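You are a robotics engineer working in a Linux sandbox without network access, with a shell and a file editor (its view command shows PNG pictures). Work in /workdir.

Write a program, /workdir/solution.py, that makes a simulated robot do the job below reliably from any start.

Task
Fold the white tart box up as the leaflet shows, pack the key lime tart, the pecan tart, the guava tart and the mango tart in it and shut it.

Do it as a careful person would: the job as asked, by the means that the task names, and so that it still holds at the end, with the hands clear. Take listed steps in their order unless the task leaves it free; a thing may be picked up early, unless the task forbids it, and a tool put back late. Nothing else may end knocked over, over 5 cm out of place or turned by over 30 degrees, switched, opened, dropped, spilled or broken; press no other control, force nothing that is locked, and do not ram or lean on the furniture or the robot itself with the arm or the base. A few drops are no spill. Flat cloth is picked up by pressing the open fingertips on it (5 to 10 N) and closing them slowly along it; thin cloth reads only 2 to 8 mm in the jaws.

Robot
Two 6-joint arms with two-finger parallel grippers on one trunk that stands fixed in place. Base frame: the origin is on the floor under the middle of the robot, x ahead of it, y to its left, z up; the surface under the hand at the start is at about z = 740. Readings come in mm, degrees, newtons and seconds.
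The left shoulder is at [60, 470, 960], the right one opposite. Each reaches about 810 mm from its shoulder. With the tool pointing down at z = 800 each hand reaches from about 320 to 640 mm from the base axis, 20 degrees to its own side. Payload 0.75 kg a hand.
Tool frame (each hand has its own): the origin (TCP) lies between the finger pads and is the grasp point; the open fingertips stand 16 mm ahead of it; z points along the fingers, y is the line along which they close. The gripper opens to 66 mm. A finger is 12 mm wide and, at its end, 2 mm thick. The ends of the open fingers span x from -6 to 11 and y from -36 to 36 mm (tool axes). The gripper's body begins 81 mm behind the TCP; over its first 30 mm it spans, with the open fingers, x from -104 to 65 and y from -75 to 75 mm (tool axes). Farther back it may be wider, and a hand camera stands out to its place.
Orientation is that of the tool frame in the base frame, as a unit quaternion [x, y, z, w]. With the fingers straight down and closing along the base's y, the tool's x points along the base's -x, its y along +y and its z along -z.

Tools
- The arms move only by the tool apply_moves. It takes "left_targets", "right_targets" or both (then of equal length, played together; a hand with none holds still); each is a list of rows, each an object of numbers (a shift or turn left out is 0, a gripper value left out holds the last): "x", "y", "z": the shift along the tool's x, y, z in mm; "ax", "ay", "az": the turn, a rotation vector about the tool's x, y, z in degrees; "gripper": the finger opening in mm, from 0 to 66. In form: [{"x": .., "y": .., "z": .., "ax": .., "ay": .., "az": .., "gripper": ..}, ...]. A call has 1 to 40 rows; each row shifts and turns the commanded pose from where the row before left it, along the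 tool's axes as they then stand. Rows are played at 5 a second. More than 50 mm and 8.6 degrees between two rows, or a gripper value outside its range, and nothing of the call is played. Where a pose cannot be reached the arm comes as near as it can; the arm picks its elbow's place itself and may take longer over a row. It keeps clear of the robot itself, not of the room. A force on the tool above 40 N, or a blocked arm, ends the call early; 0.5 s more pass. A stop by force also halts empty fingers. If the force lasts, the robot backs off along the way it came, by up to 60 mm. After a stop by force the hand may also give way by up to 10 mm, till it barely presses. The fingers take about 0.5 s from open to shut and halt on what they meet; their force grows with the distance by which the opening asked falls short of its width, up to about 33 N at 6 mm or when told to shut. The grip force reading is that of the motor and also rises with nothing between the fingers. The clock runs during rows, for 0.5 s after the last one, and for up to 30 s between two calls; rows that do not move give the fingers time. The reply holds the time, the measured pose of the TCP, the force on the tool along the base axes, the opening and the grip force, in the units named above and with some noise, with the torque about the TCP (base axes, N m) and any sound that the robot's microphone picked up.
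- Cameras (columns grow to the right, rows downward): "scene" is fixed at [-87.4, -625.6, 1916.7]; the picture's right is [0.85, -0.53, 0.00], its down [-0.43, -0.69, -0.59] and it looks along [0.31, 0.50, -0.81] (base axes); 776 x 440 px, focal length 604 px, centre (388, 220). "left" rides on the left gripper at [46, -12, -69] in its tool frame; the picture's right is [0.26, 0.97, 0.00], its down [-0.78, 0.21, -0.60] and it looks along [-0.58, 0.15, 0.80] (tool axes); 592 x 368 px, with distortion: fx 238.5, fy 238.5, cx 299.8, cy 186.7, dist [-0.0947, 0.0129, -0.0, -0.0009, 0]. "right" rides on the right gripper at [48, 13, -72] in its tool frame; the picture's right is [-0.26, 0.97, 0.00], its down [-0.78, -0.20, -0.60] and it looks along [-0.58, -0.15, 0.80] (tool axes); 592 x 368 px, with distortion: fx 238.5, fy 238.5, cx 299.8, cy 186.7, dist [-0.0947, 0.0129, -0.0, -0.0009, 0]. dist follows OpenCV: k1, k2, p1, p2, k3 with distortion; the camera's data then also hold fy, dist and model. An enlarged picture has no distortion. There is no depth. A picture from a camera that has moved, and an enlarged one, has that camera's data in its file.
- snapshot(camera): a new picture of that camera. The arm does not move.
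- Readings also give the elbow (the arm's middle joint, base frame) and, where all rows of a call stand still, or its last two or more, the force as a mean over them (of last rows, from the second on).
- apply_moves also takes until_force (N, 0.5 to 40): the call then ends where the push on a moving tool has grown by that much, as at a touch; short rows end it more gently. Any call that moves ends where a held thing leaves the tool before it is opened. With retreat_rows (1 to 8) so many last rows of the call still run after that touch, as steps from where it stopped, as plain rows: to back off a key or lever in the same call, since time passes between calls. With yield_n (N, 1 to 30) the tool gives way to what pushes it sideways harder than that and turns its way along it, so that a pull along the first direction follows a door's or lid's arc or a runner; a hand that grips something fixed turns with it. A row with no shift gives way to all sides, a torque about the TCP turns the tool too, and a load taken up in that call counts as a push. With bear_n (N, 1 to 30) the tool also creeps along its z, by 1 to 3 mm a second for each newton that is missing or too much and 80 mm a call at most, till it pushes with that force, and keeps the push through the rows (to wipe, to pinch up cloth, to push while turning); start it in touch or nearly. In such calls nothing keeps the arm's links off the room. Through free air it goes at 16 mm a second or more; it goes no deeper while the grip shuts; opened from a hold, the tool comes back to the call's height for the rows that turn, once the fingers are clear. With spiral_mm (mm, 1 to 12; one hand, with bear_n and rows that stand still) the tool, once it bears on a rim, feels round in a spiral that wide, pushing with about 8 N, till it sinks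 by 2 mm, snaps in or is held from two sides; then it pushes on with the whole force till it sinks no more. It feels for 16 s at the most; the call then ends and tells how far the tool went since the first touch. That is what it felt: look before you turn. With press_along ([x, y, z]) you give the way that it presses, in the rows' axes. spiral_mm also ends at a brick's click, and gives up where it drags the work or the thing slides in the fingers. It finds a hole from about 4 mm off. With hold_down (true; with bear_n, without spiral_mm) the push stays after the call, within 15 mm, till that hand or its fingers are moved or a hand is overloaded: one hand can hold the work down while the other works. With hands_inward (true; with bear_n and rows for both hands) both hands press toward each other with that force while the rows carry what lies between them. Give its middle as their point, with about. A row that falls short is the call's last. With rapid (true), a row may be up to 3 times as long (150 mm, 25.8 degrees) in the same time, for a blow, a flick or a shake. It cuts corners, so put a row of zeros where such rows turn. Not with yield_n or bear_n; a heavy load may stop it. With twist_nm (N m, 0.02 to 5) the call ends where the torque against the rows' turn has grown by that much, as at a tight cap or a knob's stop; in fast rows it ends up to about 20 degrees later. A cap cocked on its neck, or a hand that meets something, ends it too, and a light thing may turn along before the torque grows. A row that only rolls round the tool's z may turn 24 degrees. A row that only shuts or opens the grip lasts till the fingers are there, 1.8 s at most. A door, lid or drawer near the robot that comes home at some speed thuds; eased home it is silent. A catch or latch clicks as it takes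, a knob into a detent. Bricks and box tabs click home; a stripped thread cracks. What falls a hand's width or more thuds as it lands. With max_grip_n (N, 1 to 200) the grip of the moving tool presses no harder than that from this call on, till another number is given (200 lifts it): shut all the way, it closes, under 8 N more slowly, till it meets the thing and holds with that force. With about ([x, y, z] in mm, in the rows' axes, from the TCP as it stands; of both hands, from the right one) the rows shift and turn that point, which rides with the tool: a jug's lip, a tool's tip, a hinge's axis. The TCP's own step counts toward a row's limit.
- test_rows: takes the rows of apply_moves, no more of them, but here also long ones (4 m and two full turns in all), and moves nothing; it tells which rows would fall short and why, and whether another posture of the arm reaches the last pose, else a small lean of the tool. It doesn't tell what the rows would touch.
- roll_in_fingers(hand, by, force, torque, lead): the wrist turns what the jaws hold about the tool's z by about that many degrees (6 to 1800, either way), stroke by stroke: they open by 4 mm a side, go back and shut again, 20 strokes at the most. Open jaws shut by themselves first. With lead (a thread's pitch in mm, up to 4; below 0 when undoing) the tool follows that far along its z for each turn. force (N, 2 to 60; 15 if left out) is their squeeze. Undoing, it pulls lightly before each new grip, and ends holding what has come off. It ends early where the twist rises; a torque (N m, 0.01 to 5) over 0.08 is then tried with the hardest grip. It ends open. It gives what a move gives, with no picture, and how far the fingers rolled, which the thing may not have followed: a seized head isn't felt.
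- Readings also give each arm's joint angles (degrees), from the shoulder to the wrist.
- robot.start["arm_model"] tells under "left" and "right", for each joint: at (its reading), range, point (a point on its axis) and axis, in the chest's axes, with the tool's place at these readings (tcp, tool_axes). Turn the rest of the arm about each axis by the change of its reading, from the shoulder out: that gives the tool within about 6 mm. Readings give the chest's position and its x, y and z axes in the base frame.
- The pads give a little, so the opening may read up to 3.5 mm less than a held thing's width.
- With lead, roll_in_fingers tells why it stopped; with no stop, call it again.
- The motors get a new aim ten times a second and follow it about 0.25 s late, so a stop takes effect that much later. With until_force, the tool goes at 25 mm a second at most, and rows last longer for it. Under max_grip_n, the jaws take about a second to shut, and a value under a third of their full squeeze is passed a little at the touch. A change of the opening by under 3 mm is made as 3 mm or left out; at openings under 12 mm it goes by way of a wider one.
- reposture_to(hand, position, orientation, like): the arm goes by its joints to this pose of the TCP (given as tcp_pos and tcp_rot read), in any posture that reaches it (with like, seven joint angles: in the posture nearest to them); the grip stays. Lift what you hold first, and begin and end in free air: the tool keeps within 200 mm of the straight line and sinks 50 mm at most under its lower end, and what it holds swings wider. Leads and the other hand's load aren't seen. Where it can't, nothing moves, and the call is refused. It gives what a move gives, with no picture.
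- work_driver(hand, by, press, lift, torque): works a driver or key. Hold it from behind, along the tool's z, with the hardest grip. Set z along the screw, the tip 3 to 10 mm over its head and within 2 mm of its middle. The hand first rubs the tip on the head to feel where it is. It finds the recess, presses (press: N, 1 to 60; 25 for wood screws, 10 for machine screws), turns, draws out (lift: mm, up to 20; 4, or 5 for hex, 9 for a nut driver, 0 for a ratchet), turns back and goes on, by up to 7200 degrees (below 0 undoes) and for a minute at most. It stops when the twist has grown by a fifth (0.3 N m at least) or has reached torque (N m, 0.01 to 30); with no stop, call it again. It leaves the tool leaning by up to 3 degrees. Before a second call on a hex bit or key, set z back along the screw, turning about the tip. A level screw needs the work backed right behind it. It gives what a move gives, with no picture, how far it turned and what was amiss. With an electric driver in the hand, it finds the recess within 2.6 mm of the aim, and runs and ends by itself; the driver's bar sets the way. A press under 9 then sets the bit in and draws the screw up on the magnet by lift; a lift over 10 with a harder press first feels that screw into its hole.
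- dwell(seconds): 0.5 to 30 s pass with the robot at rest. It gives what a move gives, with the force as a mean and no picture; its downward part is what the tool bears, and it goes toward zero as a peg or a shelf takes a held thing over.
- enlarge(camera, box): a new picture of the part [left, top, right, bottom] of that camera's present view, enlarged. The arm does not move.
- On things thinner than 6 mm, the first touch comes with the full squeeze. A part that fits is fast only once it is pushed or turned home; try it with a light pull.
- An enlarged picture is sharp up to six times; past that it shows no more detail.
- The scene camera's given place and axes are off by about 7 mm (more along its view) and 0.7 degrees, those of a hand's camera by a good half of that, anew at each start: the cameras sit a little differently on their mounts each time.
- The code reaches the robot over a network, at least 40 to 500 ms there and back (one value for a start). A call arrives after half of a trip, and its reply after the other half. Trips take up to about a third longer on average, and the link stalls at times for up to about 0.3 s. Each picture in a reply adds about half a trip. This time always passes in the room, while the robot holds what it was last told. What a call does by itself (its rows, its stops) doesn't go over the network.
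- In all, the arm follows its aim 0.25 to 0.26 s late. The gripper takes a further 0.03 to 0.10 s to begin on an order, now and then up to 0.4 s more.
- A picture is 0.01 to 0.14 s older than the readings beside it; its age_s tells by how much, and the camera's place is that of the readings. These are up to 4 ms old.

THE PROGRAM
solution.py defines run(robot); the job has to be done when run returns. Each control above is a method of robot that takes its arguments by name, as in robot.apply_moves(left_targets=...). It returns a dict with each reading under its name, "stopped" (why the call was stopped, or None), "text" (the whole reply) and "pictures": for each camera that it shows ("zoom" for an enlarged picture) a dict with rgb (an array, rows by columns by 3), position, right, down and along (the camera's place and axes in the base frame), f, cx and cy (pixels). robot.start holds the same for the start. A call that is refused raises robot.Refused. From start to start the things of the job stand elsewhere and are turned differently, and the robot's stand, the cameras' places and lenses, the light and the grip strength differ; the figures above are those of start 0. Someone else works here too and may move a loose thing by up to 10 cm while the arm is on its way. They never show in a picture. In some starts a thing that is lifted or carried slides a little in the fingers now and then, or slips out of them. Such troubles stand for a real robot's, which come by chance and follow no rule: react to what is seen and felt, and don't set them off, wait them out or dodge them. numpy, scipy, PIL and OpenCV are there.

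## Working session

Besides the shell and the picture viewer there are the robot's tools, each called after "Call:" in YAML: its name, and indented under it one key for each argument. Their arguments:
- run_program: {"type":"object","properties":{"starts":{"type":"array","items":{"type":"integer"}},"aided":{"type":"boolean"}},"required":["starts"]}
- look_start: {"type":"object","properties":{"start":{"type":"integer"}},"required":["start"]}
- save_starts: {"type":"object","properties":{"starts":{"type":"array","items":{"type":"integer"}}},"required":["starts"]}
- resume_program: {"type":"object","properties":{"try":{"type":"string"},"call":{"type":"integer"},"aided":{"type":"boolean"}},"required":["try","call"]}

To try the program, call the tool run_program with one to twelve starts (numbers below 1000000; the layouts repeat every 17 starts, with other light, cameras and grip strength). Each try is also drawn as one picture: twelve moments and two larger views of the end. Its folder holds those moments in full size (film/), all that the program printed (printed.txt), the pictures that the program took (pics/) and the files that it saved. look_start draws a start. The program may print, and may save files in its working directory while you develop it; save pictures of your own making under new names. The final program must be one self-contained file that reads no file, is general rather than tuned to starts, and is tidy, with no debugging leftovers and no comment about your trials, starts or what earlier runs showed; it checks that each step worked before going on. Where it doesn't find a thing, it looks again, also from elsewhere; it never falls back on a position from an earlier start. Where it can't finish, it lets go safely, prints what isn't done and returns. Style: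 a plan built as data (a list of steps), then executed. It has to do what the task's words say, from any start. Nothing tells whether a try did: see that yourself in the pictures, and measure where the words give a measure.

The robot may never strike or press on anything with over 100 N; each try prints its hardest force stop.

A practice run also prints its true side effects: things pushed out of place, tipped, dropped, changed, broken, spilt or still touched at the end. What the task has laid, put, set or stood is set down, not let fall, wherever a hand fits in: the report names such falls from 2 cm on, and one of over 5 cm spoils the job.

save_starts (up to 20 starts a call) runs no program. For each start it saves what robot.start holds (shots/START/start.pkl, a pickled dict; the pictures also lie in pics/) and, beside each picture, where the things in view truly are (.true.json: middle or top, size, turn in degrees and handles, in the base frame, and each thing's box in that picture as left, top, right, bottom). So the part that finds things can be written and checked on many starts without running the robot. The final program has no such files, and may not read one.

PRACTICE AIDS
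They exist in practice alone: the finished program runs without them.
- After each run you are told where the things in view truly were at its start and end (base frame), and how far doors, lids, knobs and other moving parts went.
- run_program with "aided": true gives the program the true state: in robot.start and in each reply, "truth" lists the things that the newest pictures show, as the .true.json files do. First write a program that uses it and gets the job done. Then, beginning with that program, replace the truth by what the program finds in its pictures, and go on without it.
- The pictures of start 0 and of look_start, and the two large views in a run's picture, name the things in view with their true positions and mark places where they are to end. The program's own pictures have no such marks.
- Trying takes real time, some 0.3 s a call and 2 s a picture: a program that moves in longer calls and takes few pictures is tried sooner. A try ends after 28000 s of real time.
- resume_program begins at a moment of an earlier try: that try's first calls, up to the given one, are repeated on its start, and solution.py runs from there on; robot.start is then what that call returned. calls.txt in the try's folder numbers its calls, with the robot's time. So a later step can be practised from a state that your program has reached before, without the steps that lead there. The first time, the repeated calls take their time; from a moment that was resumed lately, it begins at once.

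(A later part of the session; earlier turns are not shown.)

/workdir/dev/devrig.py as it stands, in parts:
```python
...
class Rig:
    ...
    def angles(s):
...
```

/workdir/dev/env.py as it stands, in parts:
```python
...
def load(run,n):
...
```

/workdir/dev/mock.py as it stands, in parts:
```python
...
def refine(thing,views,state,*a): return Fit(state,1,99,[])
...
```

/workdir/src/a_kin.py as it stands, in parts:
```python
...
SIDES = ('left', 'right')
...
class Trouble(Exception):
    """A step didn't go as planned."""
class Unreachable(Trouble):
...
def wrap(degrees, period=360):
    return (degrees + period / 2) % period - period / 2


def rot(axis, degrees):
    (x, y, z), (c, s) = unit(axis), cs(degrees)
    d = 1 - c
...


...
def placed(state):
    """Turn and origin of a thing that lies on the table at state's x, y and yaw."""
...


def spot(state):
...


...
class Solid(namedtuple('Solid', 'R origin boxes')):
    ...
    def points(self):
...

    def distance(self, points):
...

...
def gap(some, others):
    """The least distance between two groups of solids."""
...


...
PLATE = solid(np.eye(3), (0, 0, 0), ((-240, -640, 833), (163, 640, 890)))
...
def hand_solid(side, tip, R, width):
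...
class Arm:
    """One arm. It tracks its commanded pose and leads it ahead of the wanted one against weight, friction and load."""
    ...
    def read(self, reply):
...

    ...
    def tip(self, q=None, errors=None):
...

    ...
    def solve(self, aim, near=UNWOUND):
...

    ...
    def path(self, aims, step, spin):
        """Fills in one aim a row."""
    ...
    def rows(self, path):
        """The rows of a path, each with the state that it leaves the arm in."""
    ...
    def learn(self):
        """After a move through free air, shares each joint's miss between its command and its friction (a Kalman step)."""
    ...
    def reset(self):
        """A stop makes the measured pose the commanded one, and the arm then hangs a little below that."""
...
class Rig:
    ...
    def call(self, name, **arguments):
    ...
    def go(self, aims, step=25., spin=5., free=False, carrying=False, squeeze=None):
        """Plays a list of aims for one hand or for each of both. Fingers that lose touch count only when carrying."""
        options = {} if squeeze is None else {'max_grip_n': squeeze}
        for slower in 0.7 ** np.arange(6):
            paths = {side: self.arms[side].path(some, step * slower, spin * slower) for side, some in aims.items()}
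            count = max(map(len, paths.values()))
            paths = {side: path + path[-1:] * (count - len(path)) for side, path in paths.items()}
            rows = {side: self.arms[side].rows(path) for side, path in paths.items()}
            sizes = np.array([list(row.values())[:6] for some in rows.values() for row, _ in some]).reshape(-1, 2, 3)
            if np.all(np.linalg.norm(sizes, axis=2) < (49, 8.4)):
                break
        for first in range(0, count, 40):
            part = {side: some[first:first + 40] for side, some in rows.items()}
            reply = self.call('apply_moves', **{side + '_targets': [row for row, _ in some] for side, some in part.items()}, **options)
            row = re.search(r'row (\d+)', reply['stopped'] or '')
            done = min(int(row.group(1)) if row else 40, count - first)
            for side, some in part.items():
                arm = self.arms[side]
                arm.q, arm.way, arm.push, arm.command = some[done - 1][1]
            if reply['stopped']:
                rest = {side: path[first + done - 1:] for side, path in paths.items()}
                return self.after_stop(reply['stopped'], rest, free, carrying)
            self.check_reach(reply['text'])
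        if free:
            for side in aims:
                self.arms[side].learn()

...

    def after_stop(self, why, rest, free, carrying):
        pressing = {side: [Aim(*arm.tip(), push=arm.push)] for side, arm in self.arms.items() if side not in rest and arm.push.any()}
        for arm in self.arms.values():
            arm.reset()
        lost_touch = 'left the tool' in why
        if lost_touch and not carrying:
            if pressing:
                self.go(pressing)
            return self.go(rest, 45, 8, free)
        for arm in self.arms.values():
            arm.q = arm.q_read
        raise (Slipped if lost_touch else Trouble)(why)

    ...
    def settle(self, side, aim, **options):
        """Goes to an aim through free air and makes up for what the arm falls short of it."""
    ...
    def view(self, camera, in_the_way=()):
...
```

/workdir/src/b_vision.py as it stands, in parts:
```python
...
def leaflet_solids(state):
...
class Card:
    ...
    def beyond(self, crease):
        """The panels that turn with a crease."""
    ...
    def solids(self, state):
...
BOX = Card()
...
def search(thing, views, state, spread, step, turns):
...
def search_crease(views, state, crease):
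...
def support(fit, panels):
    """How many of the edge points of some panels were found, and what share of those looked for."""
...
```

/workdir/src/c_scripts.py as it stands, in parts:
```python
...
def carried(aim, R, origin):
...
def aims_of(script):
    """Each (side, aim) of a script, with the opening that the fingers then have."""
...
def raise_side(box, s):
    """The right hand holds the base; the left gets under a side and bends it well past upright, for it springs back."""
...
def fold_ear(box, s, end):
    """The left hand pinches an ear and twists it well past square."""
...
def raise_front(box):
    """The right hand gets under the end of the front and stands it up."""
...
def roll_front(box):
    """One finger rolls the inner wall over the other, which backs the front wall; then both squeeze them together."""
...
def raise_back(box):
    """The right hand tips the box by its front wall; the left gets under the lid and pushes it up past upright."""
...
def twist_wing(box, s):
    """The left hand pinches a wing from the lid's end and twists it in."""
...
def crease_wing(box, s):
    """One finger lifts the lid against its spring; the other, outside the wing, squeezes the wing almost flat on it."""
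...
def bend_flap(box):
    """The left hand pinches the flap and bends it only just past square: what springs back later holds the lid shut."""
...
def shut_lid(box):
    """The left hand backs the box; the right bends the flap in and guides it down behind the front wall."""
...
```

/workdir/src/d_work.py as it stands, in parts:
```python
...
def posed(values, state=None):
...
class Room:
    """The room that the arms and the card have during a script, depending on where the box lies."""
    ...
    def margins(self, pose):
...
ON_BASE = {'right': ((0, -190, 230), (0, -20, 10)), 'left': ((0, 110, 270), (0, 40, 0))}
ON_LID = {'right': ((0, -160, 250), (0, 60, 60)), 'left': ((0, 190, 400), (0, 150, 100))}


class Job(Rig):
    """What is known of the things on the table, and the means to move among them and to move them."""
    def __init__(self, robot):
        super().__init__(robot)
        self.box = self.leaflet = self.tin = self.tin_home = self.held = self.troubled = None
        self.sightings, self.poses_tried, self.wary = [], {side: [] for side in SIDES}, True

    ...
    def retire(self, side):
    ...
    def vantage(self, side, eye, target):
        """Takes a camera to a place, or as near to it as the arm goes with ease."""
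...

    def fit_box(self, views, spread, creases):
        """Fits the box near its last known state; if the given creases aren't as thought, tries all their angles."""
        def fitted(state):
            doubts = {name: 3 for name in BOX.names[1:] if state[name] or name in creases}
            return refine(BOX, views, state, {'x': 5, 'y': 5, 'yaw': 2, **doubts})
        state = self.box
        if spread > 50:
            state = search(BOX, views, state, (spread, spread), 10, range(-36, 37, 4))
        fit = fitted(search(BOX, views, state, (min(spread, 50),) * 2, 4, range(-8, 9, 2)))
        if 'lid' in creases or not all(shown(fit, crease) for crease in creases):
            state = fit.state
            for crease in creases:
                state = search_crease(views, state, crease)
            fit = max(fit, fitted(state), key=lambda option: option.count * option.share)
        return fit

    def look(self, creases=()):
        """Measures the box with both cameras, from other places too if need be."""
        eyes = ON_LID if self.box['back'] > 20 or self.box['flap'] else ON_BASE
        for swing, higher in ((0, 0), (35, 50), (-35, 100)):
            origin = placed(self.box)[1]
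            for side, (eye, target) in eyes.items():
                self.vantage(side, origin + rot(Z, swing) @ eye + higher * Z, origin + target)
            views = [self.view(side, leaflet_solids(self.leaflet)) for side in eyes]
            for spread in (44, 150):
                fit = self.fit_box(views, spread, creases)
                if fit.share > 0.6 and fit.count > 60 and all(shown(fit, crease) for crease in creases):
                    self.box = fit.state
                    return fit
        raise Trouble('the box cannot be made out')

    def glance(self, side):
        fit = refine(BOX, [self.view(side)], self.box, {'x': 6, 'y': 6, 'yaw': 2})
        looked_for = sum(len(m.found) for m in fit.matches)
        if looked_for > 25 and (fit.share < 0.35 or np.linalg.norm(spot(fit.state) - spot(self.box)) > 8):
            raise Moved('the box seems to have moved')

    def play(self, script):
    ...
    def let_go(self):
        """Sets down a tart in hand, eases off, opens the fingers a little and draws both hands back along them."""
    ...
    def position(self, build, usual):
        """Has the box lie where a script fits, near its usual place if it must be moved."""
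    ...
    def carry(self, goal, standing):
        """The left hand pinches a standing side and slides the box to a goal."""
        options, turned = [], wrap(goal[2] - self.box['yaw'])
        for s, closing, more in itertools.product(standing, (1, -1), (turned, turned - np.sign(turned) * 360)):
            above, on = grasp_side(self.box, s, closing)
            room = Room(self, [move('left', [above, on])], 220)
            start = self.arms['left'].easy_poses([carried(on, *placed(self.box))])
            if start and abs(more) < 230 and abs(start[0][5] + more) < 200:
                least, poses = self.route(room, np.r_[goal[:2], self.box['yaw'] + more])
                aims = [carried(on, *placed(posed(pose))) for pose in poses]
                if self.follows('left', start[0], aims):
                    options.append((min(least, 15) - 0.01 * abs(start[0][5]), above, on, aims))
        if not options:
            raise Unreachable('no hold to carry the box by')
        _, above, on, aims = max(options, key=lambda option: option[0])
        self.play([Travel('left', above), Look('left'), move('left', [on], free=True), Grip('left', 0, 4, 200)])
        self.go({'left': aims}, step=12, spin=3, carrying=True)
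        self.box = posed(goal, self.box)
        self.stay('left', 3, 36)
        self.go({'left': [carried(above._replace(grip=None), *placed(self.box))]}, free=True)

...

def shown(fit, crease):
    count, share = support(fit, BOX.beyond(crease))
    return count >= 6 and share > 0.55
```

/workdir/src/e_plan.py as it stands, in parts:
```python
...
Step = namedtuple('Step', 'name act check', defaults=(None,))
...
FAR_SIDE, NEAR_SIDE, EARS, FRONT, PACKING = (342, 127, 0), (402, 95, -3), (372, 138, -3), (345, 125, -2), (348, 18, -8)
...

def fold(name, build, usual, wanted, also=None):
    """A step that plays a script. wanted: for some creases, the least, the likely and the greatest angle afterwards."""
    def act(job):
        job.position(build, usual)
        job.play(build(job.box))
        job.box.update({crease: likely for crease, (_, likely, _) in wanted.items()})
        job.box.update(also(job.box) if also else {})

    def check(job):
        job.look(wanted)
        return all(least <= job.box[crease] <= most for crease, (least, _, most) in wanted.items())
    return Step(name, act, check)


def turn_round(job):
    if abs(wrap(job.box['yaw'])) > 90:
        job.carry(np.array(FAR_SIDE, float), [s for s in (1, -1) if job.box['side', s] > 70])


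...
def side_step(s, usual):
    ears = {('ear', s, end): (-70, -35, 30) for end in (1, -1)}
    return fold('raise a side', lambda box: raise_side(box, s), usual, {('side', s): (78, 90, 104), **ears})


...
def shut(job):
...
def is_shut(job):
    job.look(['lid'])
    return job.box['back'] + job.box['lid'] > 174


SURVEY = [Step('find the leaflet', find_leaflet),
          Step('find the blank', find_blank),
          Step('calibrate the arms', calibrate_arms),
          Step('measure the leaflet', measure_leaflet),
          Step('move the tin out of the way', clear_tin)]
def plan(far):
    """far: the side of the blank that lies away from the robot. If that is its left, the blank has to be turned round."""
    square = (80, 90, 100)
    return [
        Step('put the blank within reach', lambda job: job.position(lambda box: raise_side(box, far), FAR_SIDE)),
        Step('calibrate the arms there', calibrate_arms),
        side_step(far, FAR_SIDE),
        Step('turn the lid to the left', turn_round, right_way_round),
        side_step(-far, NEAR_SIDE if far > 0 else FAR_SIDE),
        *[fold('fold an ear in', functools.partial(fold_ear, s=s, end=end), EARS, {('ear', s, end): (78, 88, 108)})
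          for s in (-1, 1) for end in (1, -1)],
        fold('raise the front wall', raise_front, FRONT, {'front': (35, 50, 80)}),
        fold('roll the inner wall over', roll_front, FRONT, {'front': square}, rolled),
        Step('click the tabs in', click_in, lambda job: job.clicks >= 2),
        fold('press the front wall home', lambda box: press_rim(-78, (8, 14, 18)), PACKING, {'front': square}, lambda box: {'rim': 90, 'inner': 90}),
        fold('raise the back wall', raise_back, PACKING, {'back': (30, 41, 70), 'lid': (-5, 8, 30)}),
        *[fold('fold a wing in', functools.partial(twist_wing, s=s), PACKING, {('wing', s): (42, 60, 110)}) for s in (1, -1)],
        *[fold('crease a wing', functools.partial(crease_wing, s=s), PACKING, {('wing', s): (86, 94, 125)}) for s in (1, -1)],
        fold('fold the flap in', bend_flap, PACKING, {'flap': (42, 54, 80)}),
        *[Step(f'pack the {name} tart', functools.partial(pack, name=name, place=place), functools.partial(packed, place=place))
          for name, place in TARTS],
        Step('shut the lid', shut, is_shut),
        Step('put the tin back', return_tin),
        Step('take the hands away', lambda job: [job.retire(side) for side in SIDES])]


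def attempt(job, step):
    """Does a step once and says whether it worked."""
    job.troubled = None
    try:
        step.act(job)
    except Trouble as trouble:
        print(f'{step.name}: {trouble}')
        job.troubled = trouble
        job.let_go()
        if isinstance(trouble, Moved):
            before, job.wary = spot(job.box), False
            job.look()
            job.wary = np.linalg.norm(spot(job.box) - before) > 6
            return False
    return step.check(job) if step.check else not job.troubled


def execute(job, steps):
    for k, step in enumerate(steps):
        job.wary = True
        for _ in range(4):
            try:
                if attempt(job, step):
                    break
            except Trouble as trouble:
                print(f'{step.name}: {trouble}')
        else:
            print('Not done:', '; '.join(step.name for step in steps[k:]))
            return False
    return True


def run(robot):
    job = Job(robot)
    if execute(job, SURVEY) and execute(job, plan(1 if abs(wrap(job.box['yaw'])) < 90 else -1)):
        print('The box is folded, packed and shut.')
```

```bash
cd /workdir; cat > /tmp/t16.py <<'E'
exec(open('/workdir/dev/env.py').read())
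flat={**dict.fromkeys(BOX.names[1:],0.),'x':0,'y':0,'yaw':0}
sides={**flat,('side',1):90,('side',-1):90,**{('ear',s,e):-35 for s in(1,-1) for e in(1,-1)}}
ears={**sides,**{('ear',s,e):90 for s in(1,-1) for e in(1,-1)}}
front={**ears,'front':90,'rim':90,'inner':90}; back={**front,'back':41,'lid':3}; wings={**back,('wing',1):60,('wing',-1):60}; flap={**wings,'flap':54}
S={'far':raise_side(flat,1),'near':raise_side(flat,-1),**{f'ear{s}{e}':fold_ear(sides,s,e) for s in(1,-1) for e in(1,-1)},'front':raise_front(ears),'roll':roll_front({**ears,'front':50}),'back':raise_back(front),
 **{f'twist{s}':twist_wing(back,s) for s in(1,-1)},**{f'crease{s}':crease_wing(wings,s) for s in(1,-1)},'flap':bend_flap(wings),'shut':shut_lid(flap)}
for name,script in S.items():
    cur={}; gs=[]
    for side,aim in aims_of(script):
        cur[side]=aim
        if len(cur)==2: gs.append((round(gap([hand_solid('left',*cur['left'][:3])],[hand_solid('right',*cur['right'][:3])])),side[0],aim.tip.round()))
    print(name,*min(gs,key=lambda g:g[0]),' last few:',[g[0] for g in gs if g[0]<30])
E
python3 /tmp/t16.py; grep -h "TEXT" runs/0[67]*/log.txt | grep -v "left the tool\|click" | cut -c1-140 | sed 's/^#[0-9]* t=[0-9]* //' | sort | uniq -c | sort -rn | head -30
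```

```text
far 24 l [112.  48.   3.]  last few: [24, 24, 24, 24]
near 13 l [-85.  45.  46.]  last few: [14, 27, 29, 25, 20, 17, 13, 18, 28, 28, 24, 21, 28]
ear11 158 l [66. 46. 34.]  last few: []
ear1-1 45 l [ 54. -95.  34.]  last few: []
ear-11 101 l [-71.  35.  34.]  last few: []
ear-1-1 13 l [ -57. -111.   34.]  last few: [27, 19, 17, 13, 15, 15, 14, 26]
front 29 r [  3. -54. 102.]  last few: [29]
roll 28 r [  3. -69.  24.]  last few: [28, 28]
back 54 l [  3.  41. 189.]  last few: []
twist1 93 l [ 78. 184. 134.]  last few: []
twist-1 93 l [-78. 184. 134.]  last few: []
crease1 51 l [ 67. 142. 152.]  last few: []
crease-1 50 l [-61. 142. 155.]  last few: []
flap 37 l [  3. 236. 132.]  last few: []
shut 22 l [  3.  -6. 124.]  last few: [23, 26, 22]
      2 TEXT ['stopped in row 8 (right hand): the force on the tool passed its limit at 40 N (the readings are from after the stop); the 
      2 TEXT ['stopped in row 5 (right hand): the force on the tool passed its limit at 40 N (the readings are from after the stop); the
      2 TEXT ['stopped in row 26 (left hand): the force on the tool passed its limit at 40 N (the readings are from after the stop); the 
      2 TEXT ['stopped in row 1 (left hand): the force on the tool passed its limit at 43 N (the readings are from after the stop); the c
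      2 TEXT ["left hand out of reach, approached as far as the arm can: row 3 (row 3: the arm would meet the robot's body; short by 6.0 
      2 TEXT ["left hand out of reach, approached as far as the arm can: row 3 (row 3: the arm would meet the robot's body; short by 5.0 
      1 TEXT ['the left wrist leant on something, up to 4 N']
      1 TEXT ['stopped in row 9 (right hand): the force on the tool passed its limit at 40 N (the readings are from after the stop); the 
      1 TEXT ['stopped in row 7 (right hand): the force on the tool passed its limit at 42 N (the readings are from after the stop); the
      1 TEXT ['stopped in row 7 (right hand): the force on the tool passed its limit at 41 N (the readings are from after the stop); the
      1 TEXT ['stopped in row 7 (right hand): the force on the tool passed its limit at 40 N (the readings are from after the stop); the
      1 TEXT ['stopped in row 6 (right hand): the force on the tool passed its limit at 40 N (the readings are from after the stop); the 
      1 TEXT ['stopped in row 6 (right hand): the force on the tool passed its limit at 40 N (the readings are from after the stop) (han
      1 TEXT ['stopped in row 6 (left hand): the force on the tool passed its limit at 40 N (the readings are from after the stop); the 
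      1 TEXT ['stopped in row 5 (right hand): the force on the tool passed its limit at 40 N (the readings are from after the stop); the 
      1 TEXT ['stopped in row 4 (right hand): the force on the tool passed its limit at 40 N (the readings are from after the stop); the
      1 TEXT ['stopped in row 1 (left hand): the force on the tool passed its limit at 46 N (the readings are from after the stop); the c
      1 TEXT ["left hand out of reach, approached as far as the arm can: row 2 (row 2: the arm would meet the robot's body; short by 2.0 
      1 TEXT ["left hand out of reach, approached as far as the arm can: row 1 (row 1: the arm would meet the robot's body; short by 9.0 
      1 TEXT ["left hand out of reach, approached as far as the arm can: row 1 (row 1: the arm would meet the robot's body; short by 5.0 
      1 TEXT ["left hand out of reach, approached as far as the arm can: row 1 (row 1: the arm would meet the robot's body; short by 10.0
```

```bash
cd /workdir; grep -h "fit(44).*ear-+=.*ear--=\|fit(44).*ear++=.*ear+-=" runs/0[67]*/log.txt | grep -o "side[+-]=[0-9.]* ear" | sort | tr -d 'ear' | tr '\n' ' '; echo; sed -n '/STEP 14/,$p' runs/070_start28/log.txt | cut -c1-200 | head -48; sed -n '/STEP 15/,/STEP 16/p' runs/070_start7/log.txt | cut -c1-200
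```

```text
sid+=91.5  sid+=91.6  sid+=91.7  sid+=91.7  sid+=91.8  sid+=91.9  sid+=92.0  sid+=92.0  sid+=92.0  sid+=92.1  sid+=92.1  sid+=92.2  sid+=92.2  sid+=92.2  sid+=92.2  sid+=92.2  sid+=92.2  sid+=92.3  sid+=92.5  sid-=0.3  sid-=79.1  sid-=79.5  sid-=88.9  sid-=89.4  sid-=89.4  sid-=89.5  sid-=89.6  sid-=89.7  sid-=89.8  sid-=90.0  sid-=90.5  sid-=90.5  sid-=90.5  sid-=90.8  sid-=91.4  sid-=91.4  sid-=91.5  sid-=91.6  sid-=91.7  sid-=92.0  sid-=92.1  sid-=92.2  sid-=92.3  sid-=92.4  sid-=92.4  sid-=92.6  sid-=92.8  sid-=92.9  sid-=93.0  sid-=93.2  sid-=93.3  sid-=93.4  
#271 t=595 STEP 14 raise the front wall
#272 t=598    go L [ 2.1 26.  84.4] e=[-0.9  1.   0.4] w=0.0 | x=345 y=139 yaw=-6
#273 t=598   refine box left 0.81/51 [350.5 135.2  -6.3] moved [ 0.3 -0.2 -0.1] err side-=-2.6 x=+5.6 y=-3.7 yaw=-0.3
#274 t=600    go L [ 2.2 23.8 16. ] e=[-0.8 -1.2  1. ] w=0.0 | x=345 y=139 yaw=-6
#275 t=602    go L [ 3.4 23.   3.1] e=[ 0.4 -2.  -0.9] w=0.0 | x=345 y=138 yaw=-6
#276 t=606    go R [  11.1 -170.5   74.7] e=[2.5 1.4 1.5] w=66.0 | x=345 y=138 yaw=-6
#277 t=606   refine box right 1.00/51 [349.4 135.1  -6. ] moved [-0.8 -0.3  0.2] err side-=-2.6 x=+4.3 y=-3.3 yaw=+0.1
#278 t=607    go R [   8.2 -174.    11.8] e=[-0.5 -2.1 -1.4] w=66.0 | x=345 y=138 yaw=-6
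#279 t=610    go R [   7.5 -161.5    1.5] e=[-1.2  0.4 -1.6] w=66.0 | x=345 y=138 yaw=-6
#280 t=614    go R [  -2.5 -159.5    8.9] e=[-1.9  1.8 -1.4] w=66.0 | x=345 y=139 yaw=-6
#281 t=616    go R [  -1.  -163.5   21.7] e=[-1.1  0.3 -0.3] w=66.0 | x=345 y=139 yaw=-6
#282 t=618    go R [   3.5 -145.7   28.7] e=[ 0.5 -2.2 -1.4] w=66.0 | front=9 rim=5 inner=4 x=345 y=139 yaw=-6
#283 t=622    go R [  5.6 -55.8 101.5] e=[ 2.6 -2.1 -0.3] w=66.0 | front=89 rim=6 inner=5 x=345 y=139 yaw=-6
#285 t=629    go R [   4.  -173.2  105.3] e=[1.  2.3 3.2] w=66.0 | front=47 x=345 y=139 yaw=-6
#286 t=631    go L [ 2.8 24.4 81.7] e=[-0.2 -0.6 -2.3] w=0.0 | front=47 x=345 y=139 yaw=-6
#287 t=634    go R [  35.  -137.5  144.1] e=[-1.6 -1.   0.3] w=66.0 | x=345 y=139 yaw=-6
#288 t=636    go L [ 15.3  89.3 174.7] e=[-1.3  1.6  0.1] w=66.0 | x=345 y=139 yaw=-6
#290 t=636   fit(44) 0.92/285 x=351.2 y=135.7 yaw=-6.3 front=47.7 ['69/0.99'] err side-=-3.0 ear--=+2.8 x=+5.8 y=-3.0 yaw=-0.1 0.4s
#290 t=636   -> ok 
#290 t=636 STEP 15 roll the inner wall over
#291 t=639    go L [ 4.6 26.6 85.1] e=[1.6 1.6 1.1] w=0.0 | x=345 y=139 yaw=-6
#292 t=639   refine box left 0.90/45 [351.5 134.9  -6.3] moved [ 0.3 -0.7 -0. ] err side-=-3.0 ear--=+2.8 x=+6.1 y=-3.8 yaw=-0.2
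#293 t=640    go L [ 2.5 23.5 14.7] e=[-0.5 -1.5 -0.3] w=0.0 | x=345 y=139 yaw=-6
#294 t=642    go L [ 5.2 21.9  3.1] e=[ 2.2 -3.1 -0.9] w=0.0 | x=346 y=138 yaw=-6
#295 t=645    go R [   1.8 -200.2   54.4] e=[-1.2  2.3 -1.5] w=66.0 | x=346 y=138 yaw=-6
#296 t=646    go R [   4.  -187.3   40.1] e=[1.  2.2 0.2] w=66.0 | x=346 y=138 yaw=-6
#297 t=650    go R [  1.3 -92.9  84.4] e=[-1.7  2.2  2.8] w=26.7 | front=89 x=346 y=138 yaw=-6
#298 t=654    go R [  3.9 -64.3  39.5] e=[ 0.9  4.5 15.8] w=38.9 | front=91 rim=22 inner=92 ear+-=97 side-=81 x=346 y=138 yaw=-6
#299 t=657    go L [  3.5  68.3 110.8] e=[ 0.5 -1.7 -4.2] w=0.0 | front=91 rim=28 inner=96 ear+-=93 side-=83 x=346 y=139 yaw=-6
#300 t=660 TEXT ['stopped in row 10 (right hand): the held thing left the tool; the commanded pose is now the measured one']
#301 t=662    go R [   2.2 -146.5    9.8] e=[-0.8 -2.3 -8.2] w=35.6 | front=89 rim=33 inner=114 side-=86 x=337 y=63 yaw=-7
#301 t=662    go R [   2.2 -146.5    9.8] e=[-0.8 -2.3 -8.2] w=35.6 | front=89 rim=33 inner=114 side-=86 x=337 y=63 yaw=-7
#302 t=664    go R [  -0.5 -153.9    7.5] e=[ -3.5  -3.9 -10.5] w=25.7 | front=90 rim=31 inner=124 side-=87 x=334 y=57 yaw=-7
#303 t=667    go R [  -0.7 -156.7    1.6] e=[-3.7 -6.7 -1.4] w=24.8 | front=90 rim=32 inner=125 side-=87 x=333 y=54 yaw=-7
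#304 t=670    go R [   3.7 -149.7   81.4] e=[ 0.7  0.3 -3.6] w=34.6 | front=88 rim=27 inner=114 x=338 y=56 yaw=-7
#305 t=672    go R [  37.  -138.7  143.2] e=[ 0.1 -2.2 -0.6] w=65.7 | front=52 rim=18 inner=73 x=337 y=59 yaw=-7
#306 t=674    go L [ 15.7  88.2 170.6] e=[-0.6  0.4 -4.1] w=65.7 | front=52 rim=18 inner=73 x=337 y=59 yaw=-7
#308 t=674   fit(44) 0.87/261 x=342.5 y=54.9 yaw=-6.8 front=52.2 ['75/0.82'] err rim=+26.2 inner=-26.7 ear--=+2.7 x=+5.5 y=-3.7 yaw=-0.1 1.7s
#308 t=674   -> FAILED 
#308 t=674 STEP 15 roll the inner wall over
#309 t=678    go L [ 2.  26.  81.7] e=[-1.   1.  -2.3] w=0.0 | rim=18 inner=73 x=337 y=58 yaw=-7
#310 t=678   refine box left 0.74/29 [342.1  54.   -7.2] moved [-0.4 -0.9 -0.4] err rim=+26.2 inner=-26.7 side-=-3.0 ear--=+2.7 x=+5.2 y=-4.4 yaw=-0.6
#311 t=679    go L [ 4.2 23.2 18.2] e=[ 1.2 -1.8  3.2] w=0.0 | rim=18 inner=73 x=337 y=58 yaw=-7
#312 t=682    go L [ 4.9 24.2  3. ] e=[ 1.9 -0.8 -1. ] w=0.0 | rim=18 inner=72 x=337 y=58 yaw=-7
#313 t=684    go R [   1.5 -138.1   95.7] e=[-1.5  0.2 -0.2] w=56.8 | rim=18 inner=72 x=337 y=58 yaw=-7
#314 t=684    go R [  -1.  -119.1   50.5] e=[-4.  -0.8 -0.4] w=56.8 | rim=18 inner=75 x=337 y=58 yaw=-7
#315 t=686    go R [  3.1 -72.   44.8] e=[ 0.1 -3.7 -6.1] w=57.1 | front=67 rim=18 inner=73 x=337 y=58 yaw=-7
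#316 t=689    go R [  3.5 -69.1  24.5] e=[ 0.5 -0.2  0.8] w=44.2 | front=70 rim=11 inner=109 side-=90 x=337 y=58 yaw=-7
#259 t=598 STEP 15 roll the inner wall over
#259 t=598 CARRY [334.1 158.5  -5.8] -> [331.  125.   -9.3]
#260 t=605    go R [  52.  -534.6  299.9] e=[ 1.5  1.5 -0.1] w=65.9 | x=330 y=158 yaw=-6
#261 t=609    go L [90.2 29.6 88.8] e=[-1.2 -0.4 -2.7] w=49.9 | x=330 y=158 yaw=-6
#262 t=609   refine box left 0.77/77 [334.  158.1  -5.9] moved [-0.1 -0.4 -0. ] err side-=-3.2 x=+3.6 y=+0.2 yaw=+0.1
#263 t=610    go L [90.  30.4 33.8] e=[-1.4  0.4  0.3] w=49.9 | x=330 y=158 yaw=-6
#264 t=611    go L [89.9 30.5 31.9] e=[-1.5  0.5 -1.6] w=1.8 | x=329 y=159 yaw=-6
#265 t=613    go L [95.4 -8.2 32.4] e=[ 2.   1.2 -1.1] w=1.8 | x=329 y=126 yaw=-10
#266 t=615    go L [93.5 31.  32.2] e=[ 2.1  1.  -1.3] w=35.8 | x=330 y=126 yaw=-10
#267 t=616    go L [92.1 28.  90.1] e=[ 0.7 -2.  -1.4] w=35.8 | x=330 y=126 yaw=-10
#268 t=619    go R [  40.2 -113.1  159.4] e=[ 0.8  0.  -0.9] w=65.9 | x=330 y=126 yaw=-10
#269 t=625    go L [ 10.9  76.  177.6] e=[ 2.1  0.5 -0.5] w=65.8 | x=330 y=126 yaw=-10
#271 t=625   fit(44) 0.93/375 x=333.5 y=126.5 yaw=-9.9 [] err side-=-3.6 x=+3.7 y=+0.8 yaw=+0.3 0.4s
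#272 t=629    go L [ 2.9 25.6 85.5] e=[-0.1  0.6  1.5] w=0.0 | x=330 y=126 yaw=-10
#273 t=629   refine box left 0.90/55 [333.3 126.2  -9.9] moved [-0.1 -0.3 -0. ] err side-=-3.6 x=+3.5 y=+0.5 yaw=+0.2
#274 t=630    go L [ 3.7 25.9 16. ] e=[0.7 0.9 1. ] w=0.0 | x=330 y=126 yaw=-10
#275 t=633    go L [ 4.4 26.1  2.5] e=[ 1.4  1.1 -1.5] w=0.0 | x=330 y=126 yaw=-10
#276 t=638    go R [   3.1 -200.9   56.4] e=[0.1 1.6 0.5] w=65.9 | x=330 y=126 yaw=-10
#277 t=639    go R [   3.7 -188.8   38.9] e=[ 0.7  0.7 -1. ] w=65.9 | x=330 y=126 yaw=-10
#278 t=642    go R [  3.  -94.7  84.1] e=[0.  0.4 2.5] w=26.7 | front=88 x=330 y=126 yaw=-10
#279 t=648 TEXT ['stopped in row 20 (right hand): the held thing left the tool; the commanded pose is now the measured one']
#280 t=650    go L [ 4.9 26.3  2.5] e=[ 1.9  1.3 -1.5] w=0.0 | front=90 rim=97 inner=28 side-=90 x=330 y=126 yaw=-10
#281 t=650    go R [  3.4 -66.   28. ] e=[0.4 2.9 4.3] w=36.0 | front=90 rim=98 inner=30 side-=90 x=330 y=126 yaw=-10
#281 t=650    go R [  3.4 -66.   28. ] e=[0.4 2.9 4.3] w=36.0 | front=90 rim=98 inner=30 side-=90 x=330 y=126 yaw=-10
#282 t=653    go L [  1.8  69.1 113.4] e=[-1.2 -0.9 -1.6] w=0.0 | front=90 rim=98 inner=30 side-=90 x=330 y=126 yaw=-10
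#283 t=657    go R [   1.6 -145.2   12.7] e=[-1.4 -1.  -5.3] w=34.7 | front=90 rim=97 inner=55 side-=90 x=316 y=51 yaw=-10
#284 t=660    go R [   1.  -151.    14.2] e=[-2.  -1.  -3.8] w=8.2 | front=90 rim=69 inner=111 side-=90 x=316 y=55 yaw=-10
#285 t=662 TEXT ['heard: click, click', 'stopped in row 10 (right hand): the force on the tool passed its limit at 40 N (the readings are from after the stop); the commanded pose is now the measured o
#286 t=663    go R [   0.6 -152.2    1. ] e=[0.1 0.  0.1] w=8.8 | front=90 rim=81 inner=99 side-=90 x=316 y=54 yaw=-10
#287 t=665    go R [   0.8 -153.     1.1] e=[ 0.4 -0.8  0.2] w=24.2 | front=90 rim=81 inner=98 side-=90 x=317 y=59 yaw=-10
#288 t=667    go R [   0.3 -153.9   67.5] e=[-0.8 -1.9 -3.4] w=24.8 | front=90 rim=81 inner=98 side-=90 x=316 y=56 yaw=-10
#289 t=670    go R [  44.  -134.2  139.6] e=[-1.2 -0.5 -4.2] w=65.6 | front=90 rim=81 inner=98 x=316 y=56 yaw=-10
#290 t=672    go L [  9.6  87.3 171.8] e=[ 0.  -0.5 -3.2] w=65.8 | front=90 rim=81 inner=98 x=316 y=56 yaw=-10
#292 t=672   fit(44) 0.83/302 x=319.3 y=57.9 yaw=-10.1 front=86.4 ['38/0.59'] err front=-3.1 rim=+9.2 inner=-8.1 x=+3.3 y=+1.6 yaw=-0.0 1.7s
#292 t=672   -> ok stopped in row 10 (right hand): the force on the tool passed its limit at 40 N (the readings are from after the stop); the commanded pose is now the measured one
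#292 t=672 STEP 16 click the tabs in
```

```bash
cd /workdir; cat >> dev/env.py <<'E'
def job_at(run,n):
    k,_,arms,fields,sight,T,far=pickle.loads(pickle.load(open(f'/workdir/runs/{run}/states.pkl','rb'))[n]); j=Job.__new__(Job); j.__dict__.update(fields); j.arms={}
    for h in SIDES: j.arms[h]=Arm.__new__(Arm); j.arms[h].__dict__.update(arms[h])
    return j
E
python3 - <<'E'
exec(open('/workdir/dev/env.py').read())
j=job_at('070_start28',85); print(j.leaflet,j.tin)
room=Room(j,raise_side(j.box,-1))
print('reachL reachR turn near plate trunk leafH leafC tinH tinC')
for p in ((388,93,-3),(383.6,89.6,-3.4),(387,97.5,-4.7),(395,93,-3),(395,93,0),(395,93,3),(395,120,0),(395,70,0),(400,60,5),(400,120,5)): print(p,room.margins(np.array(p,float)))
R,o=placed(posed((383.6,89.6,-3.4)))
for side,aim in room.aims:
    if side=='left':
        a=carried(aim,R,o); h=hand_solid(side,a.tip,a.R,a.grip); P=h.points(); d=[PLATE.distance(p[None]) for p in P]; k=np.argmin(d); q=j.arms['left'].solve(a)
        print(aim.tip.round(),round(min(d),1),((P[k]-h.origin)@h.R).round(),P[k].round(),'fore',round(gap(j.arms['left'].solids(q,66)[1:],[PLATE])))
E
grep -l "robot's body" runs/0[67]*/log.txt
```

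```text
{'x': np.float64(520.634616774968), 'y': np.float64(213.1344951788516), 'yaw': np.float64(-12.390716576507314)} {'x': np.float64(466.5163731534057), 'y': np.float64(-199.6009547219558), 'yaw': np.float64(0.1770032416629661)}
reachL reachR turn near plate trunk leafH leafC tinH tinC
(388, 93, -3) [ 22.   22.   22.   93.    4.4 110.1  18.6   5.3  86.   14. ]
(383.6, 89.6, -3.4) [ 22.   22.   22.   88.6   0.1 104.9  22.1   8.   83.2  10.3]
(387, 97.5, -4.7) [ 22.   22.   22.   92.    3.8 105.9  21.7   3.8  89.5  17.1]
(395, 93, -3) [ 22.   22.   21.7 100.   11.4 117.1  12.6  -0.3  86.   14. ]
(395, 93, 0) [ 22.   22.   19.3 100.   11.2 120.8  10.4  -1.9  86.8  17. ]
(395, 93, 3) [ 22.   22.   16.7 100.   11.5 118.5   8.4  -7.9  86.7  19.2]
(395, 120, 0) [ 22.   22.    9.4 100.   11.2 120.8  15.5 -12.2 110.3  44. ]
(395, 70, 0) [ 22.   22.   22.  100.   11.2 120.8   6.1  -1.7  68.   -3. ]
(400, 60, 5) [ 22.   22.   22.  105.   17.1 120.3  -0.8  -5.5  59.7  -3. ]
(400, 120, 5) [ 22.   12.6   1.6 105.   17.1 124.    8.  -21.5 110.2  41.9]
[-123.   36.   73.] 19.9 [-20. -71. -64.] [183. 134. 887.] fore 104
[-123.   36.   13.] 12.4 [ -20.  -75. -112.] [175. 138. 875.] fore 55
[-121.   36.    3.] 14.4 [ -20.  -75. -112.] [177. 138. 865.] fore 51
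[-121.   36.    3.] 14.4 [ -20.  -75. -112.] [177. 138. 865.] fore 51
[-113.   36.    3.] 22.4 [ -20.  -75. -112.] [185. 137. 865.] fore 58
[-113.   36.    3.] 22.4 [ -20.  -75. -112.] [185. 137. 865.] fore 58
[-113.   36.    3.] 22.4 [ -20.  -75. -112.] [185. 137. 865.] fore 58
[-113.   36.    3.] 22.4 [ -20.  -75. -112.] [185. 137. 865.] fore 58
[-113.   37.    4.] 11.5 [ -20.  -75. -112.] [175.  82. 845.] fore 32
[-111.   41.    6.] 16.5 [ -20.  -75. -112.] [179.  74. 842.] fore 35
[-112.   44.    8.] 12.0 [  20.  -75. -112.] [175. 105. 854.] fore 30
[-113.   46.   10.] 6.1 [  20.  -75. -112.] [169. 101. 849.] fore 20
[-111.   46.   14.] 7.8 [  20.  -75. -112.] [171. 101. 853.] fore 23
[-110.   46.   18.] 8.7 [  20.  -75. -112.] [172. 101. 857.] fore 25
[-109.   46.   22.] 10.0 [  20.  -75. -112.] [173. 101. 861.] fore 29
[-105.   46.   31.] 13.7 [  20.  -75. -112.] [177. 101. 869.] fore 37
[-100.   46.   38.] 18.9 [  20.  -75. -112.] [182. 100. 877.] fore 46
[-93.  46.  43.] 24.3 [  20.  -75. -112.] [187. 112. 884.] fore 58
[-85.  45.  46.] 31.2 [  20.  -75. -112.] [194. 125. 890.] fore 69
[-76.  45.  48.] 39.3 [  20.  -75. -112.] [202. 137. 892.] fore 78
[-69.  45.  50.] 46.8 [  20.  -75. -112.] [210. 149. 893.] fore 85
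[-62.  45.  51.] 53.7 [  20.  -75. -112.] [217. 162. 892.] fore 90
[-55.  45.  51.] 61.0 [  20.  -75. -112.] [224. 174. 889.] fore 94
[-48.  45.  51.] 67.6 [ -20.  -75. -112.] [231. 147. 894.] fore 97
[-41.  45.  48.] 73.9 [ -20.  -75. -112.] [237. 146. 891.] fore 101
[-36.  45.  44.] 79.7 [ -20.  -75. -112.] [243. 146. 887.] fore 104
[-30.  45.  40.] 84.8 [ -20.  -75. -112.] [248. 146. 883.] fore 107
[-26.  45.  34.] 89.0 [ -20.  -75. -112.] [252. 145. 877.] fore 108
[-23.  45.  28.] 92.2 [ -20.  -75. -112.] [255. 145. 871.] fore 108
[-30.  45.  40.] 84.8 [ -20.  -75. -112.] [248. 146. 883.] fore 107
[-36.  45.  44.] 79.7 [ -20.  -75. -112.] [243. 146. 887.] fore 104
[-41.  45.  48.] 73.9 [ -20.  -75. -112.] [237. 146. 891.] fore 101
[-48.  45.  51.] 67.6 [ -20.  -75. -112.] [231. 147. 894.] fore 97
[-69.  45.  52.] 46.7 [  20.  -75. -112.] [210. 165. 892.] fore 85
[-81.  45.  60.] 36.1 [  20.  -75. -112.] [198. 166. 900.] fore 85
[-84.  45.  90.] 41.6 [ 20. -75. -81.] [203. 164. 900.] fore 111
runs/064_start11/log.txt
runs/069_start11/log.txt
runs/070_start28/log.txt
```

```bash
cd /workdir; python3 - <<'E'
p='src/a_kin.py'; s=open(p).read()
a=s.index("        for first in range(0, count, 40):"); b=s.index("    def after_stop")
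s=s[:a]+'''        played = 0
        while played < count:
            targets = {side + '_targets': [row for row, _ in some[played:played + 40]] for side, some in rows.items()}
            reply = self.call('apply_moves', **targets, **options)
            short = re.findall(r'(left|right) hand out of reach(.*)', reply['text'])
            last_row = re.search(r'row (\\d+)', reply['stopped'] or ' '.join(line for _, line in short))
            played = min(played + (max(int(last_row.group(1)), 1) if last_row else 40), count)
            for side, some in rows.items():
                arm = self.arms[side]
                arm.q, arm.way, arm.push, arm.command = some[played - 1][1]
            if reply['stopped']:
                return self.after_stop(reply['stopped'], {side: path[played - 1:] for side, path in paths.items()}, free, carrying)
            for side, line in short:
                self.fell_short(side, line)
        if free and not short:
            for side in aims:
                self.arms[side].learn()

    def fell_short(self, side, report):
        """A hand that falls only a little short of a row may go on."""
        if any(float(mm) > 11 or float(degrees) > 5 for mm, degrees in re.findall(r'short by ([\\d.]+) mm and ([\\d.]+)', report)):
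            arm = self.arms[side]
            arm.reset()
            arm.q = arm.q_read
            raise Unreachable(f'the {side} hand fell short')

'''+s[b:]
open(p,'w').write(s)

p='src/d_work.py'; s=open(p).read()
a=s.index("    def fit_box"); b=s.index("    def glance")
s=s[:a]+'''    def fit_box(self, views, spread, creases):
        """Fits the box near its last known state; if the given creases aren't plainly as thought, tries all their angles."""
        def fitted(state):
            doubts = {name: 3 for name in BOX.names[1:] if state[name] or name in creases}
            return refine(BOX, views, state, {'x': 5, 'y': 5, 'yaw': 2, **doubts})
        state = self.box
        if spread > 50:
            state = search(BOX, views, state, (spread, spread), 10, range(-36, 37, 4))
        fit = fitted(search(BOX, views, state, (min(spread, 50),) * 2, 4, range(-8, 9, 2)))
        if 'lid' in creases or not all(shown(fit, crease, 0.6) for crease in creases):
            state = fit.state
            for crease in creases:
                state = search_crease(views, state, crease)
            fit = max(fit, fitted(state), key=lambda option: option.count * option.share)
        return fit

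    def look(self, creases=(), also=()):
        """Measures the box with both cameras, from other places too if need be. Says whether the creases were made out."""
        eyes, self.lost = ON_LID if self.box['back'] > 20 or self.box['flap'] else ON_BASE, True
        for swing, higher in ((0, 0), (35, 50), (-35, 100)):
            origin = placed(self.box)[1]
            for side, (eye, target) in eyes.items():
                self.vantage(side, origin + rot(Z, swing) @ eye + higher * Z, origin + target)
            views = [self.view(side, leaflet_solids(self.leaflet)) for side in eyes]
            fits = (self.fit_box(views, spread, [*creases, *also]) for spread in (44, 150))
            fit = next((fit for fit in fits if fit.share > 0.58 and fit.count > 60), None)
            if fit:
                unseen = [crease for crease in (*creases, *also) if not shown(fit, crease, 0.5 if crease in WALLS else 0.33)]
                self.box, self.lost = {**fit.state, **{crease: self.box[crease] for crease in unseen}}, False
                if not set(unseen) & set(creases):
                    return True
        if self.lost:
            raise Trouble('the box cannot be made out')
        return False

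'''+s[b:]
s=s.replace('''def shown(fit, crease):
    count, share = support(fit, BOX.beyond(crease))
    return count >= 6 and share > 0.55''','''def shown(fit, crease, least):
    count, share = support(fit, BOX.beyond(crease))
    return count >= 6 and share > least''')
s=s.replace('''ON_LID = {'right': ((0, -160, 250), (0, 60, 60)), 'left': ((0, 190, 400), (0, 150, 100))}
''','''ON_LID = {'right': ((0, -160, 250), (0, 60, 60)), 'left': ((0, 190, 400), (0, 150, 100))}
WALLS = ('front', 'back', 'lid', ('side', 1), ('side', -1))
''')
s=s.replace("self.sightings, self.poses_tried, self.wary = [], {side: [] for side in SIDES}, True","self.sightings, self.poses_tried = [], {side: [] for side in SIDES}\n        self.wary, self.lost = True, False")
s=s.replace('''        self.go({'left': aims}, step=12, spin=3, carrying=True)
''','''        self.go({'left': aims}, step=12, spin=3, carrying=True)
        self.settle('left', aims[-1], carrying=True)
''')
open(p,'w').write(s)

p='src/e_plan.py'; s=open(p).read()
a=s.index("def fold(name"); b=s.index("def turn_round")
s=s[:a]+'''def fold(name, build, usual, wanted, also=lambda box: {}, loose=()):
    """A step that plays a script.

    wanted: for some creases, the least, the likely and the greatest angle afterwards.
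    also: what else the script changes. loose: creases that are measured first, for they may have swung."""
    def act(job):
        job.position(build, usual)
        if loose:
            job.look(also=loose)
        job.play(build(job.box))
        job.box.update({crease: likely for crease, (_, likely, _) in wanted.items()})
        job.box.update(also(job.box))

    def check(job):
        seen = job.look(wanted, [crease for crease in also(job.box) if crease[0] == 'ear'])
        return seen and all(least <= job.box[crease] <= most for crease, (least, _, most) in wanted.items())
    return Step(name, act, check)


'''+s[b:]
s=s.replace('''    ears = {('ear', s, end): (-70, -35, 30) for end in (1, -1)}
    return fold('raise a side', lambda box: raise_side(box, s), usual, {('side', s): (78, 90, 104), **ears})
''','''    return fold('raise a side', lambda box: raise_side(box, s), usual, {('side', s): (87, 91, 104)},
                lambda box: {('ear', s, end): -35 for end in (1, -1)})


def ear_step(s, end):
    return fold('fold an ear in', lambda box: fold_ear(box, s, end), EARS, {('ear', s, end): (78, 88, 108)}, loose=[('ear', s, end)])
''')
s=s.replace('''        *[fold('fold an ear in', functools.partial(fold_ear, s=s, end=end), EARS, {('ear', s, end): (78, 88, 108)})
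          for s in (-1, 1) for end in (1, -1)],
''','''        *[ear_step(s, end) for s in (-1, 1) for end in (1, -1)],
''')
s=s.replace('''    job.look(['lid'])
    return job.box['back'] + job.box['lid'] > 174''','''    return job.look(['lid']) and job.box['back'] + job.box['lid'] > 174''')
a=s.index("def attempt")
s=s[:a]+'''def attempt(job, step):
    """Does a step once and says whether it worked."""
    job.troubled = None
    if job.lost:
        job.look()
    try:
        step.act(job)
    except Trouble as trouble:
        print(f'{step.name}: {trouble}')
        job.troubled = trouble
        job.let_go()
        if isinstance(trouble, Moved):
            before, job.wary = spot(job.box), False
            job.look()
            job.wary = np.linalg.norm(spot(job.box) - before) > 6
            return False
    return step.check(job) if step.check else not job.troubled


def achieve(job, step):
    job.wary = True
    for _ in range(5):
        try:
            if attempt(job, step):
                return True
        except Trouble as trouble:
            print(f'{step.name}: {trouble}')
            job.let_go()
    return False


def execute(job, steps):
    """Does steps in their order until one fails; returns the names of those that are not done."""
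    return [step.name for step in itertools.dropwhile(functools.partial(achieve, job), steps)]


def run(robot):
    job = Job(robot)
    left = execute(job, SURVEY)
    if left:
        left.append('fold, pack and shut the box')
    else:
        left = execute(job, plan(1 if abs(wrap(job.box['yaw'])) < 90 else -1))
    left += [step.name for step in TIDYING if not achieve(job, step)]
    print('Not done: ' + '; '.join(left) if left else 'The box is folded, packed and shut.')
'''
s=s.replace('''        Step('shut the lid', shut, is_shut),
        Step('put the tin back', return_tin),
        Step('take the hands away', lambda job: [job.retire(side) for side in SIDES])]
''','''        Step('shut the lid', shut, is_shut)]


TIDYING = [Step('put the tin back', return_tin),
           Step('take the hands away', lambda job: [job.retire(side) for side in SIDES])]
''')
open(p,'w').write(s)
E
sed -n '/^def return_tin/,/^def in_place/p' src/e_plan.py
```

```text
def return_tin(job):
    """Slides the tin back to where it stood, if it was moved, after pushing the box out of its way."""
    find_tin(job)
    home = job.tin_home
    if np.linalg.norm(spot(job.tin) - spot(home)) < 20 and abs(job.tin['yaw'] - home['yaw']) < 15:
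        return
    for _ in range(3):
        R = placed(job.box)[0]
        far = next(far for far in range(0, 400, 10) if gap(BOX.solids(posed(spot(job.box) + far * R[:2, 1], job.box)), tin_solids(home)) > 12)
        if not far:
            return slide_tin(job, home)
        job.play(push_box(far + 5))
        job.box = posed(spot(job.box) + (far + 5) * R[:2, 1], job.box)
        job.look()
    raise Trouble('the box is in the way')


def in_place(job, tart):
```

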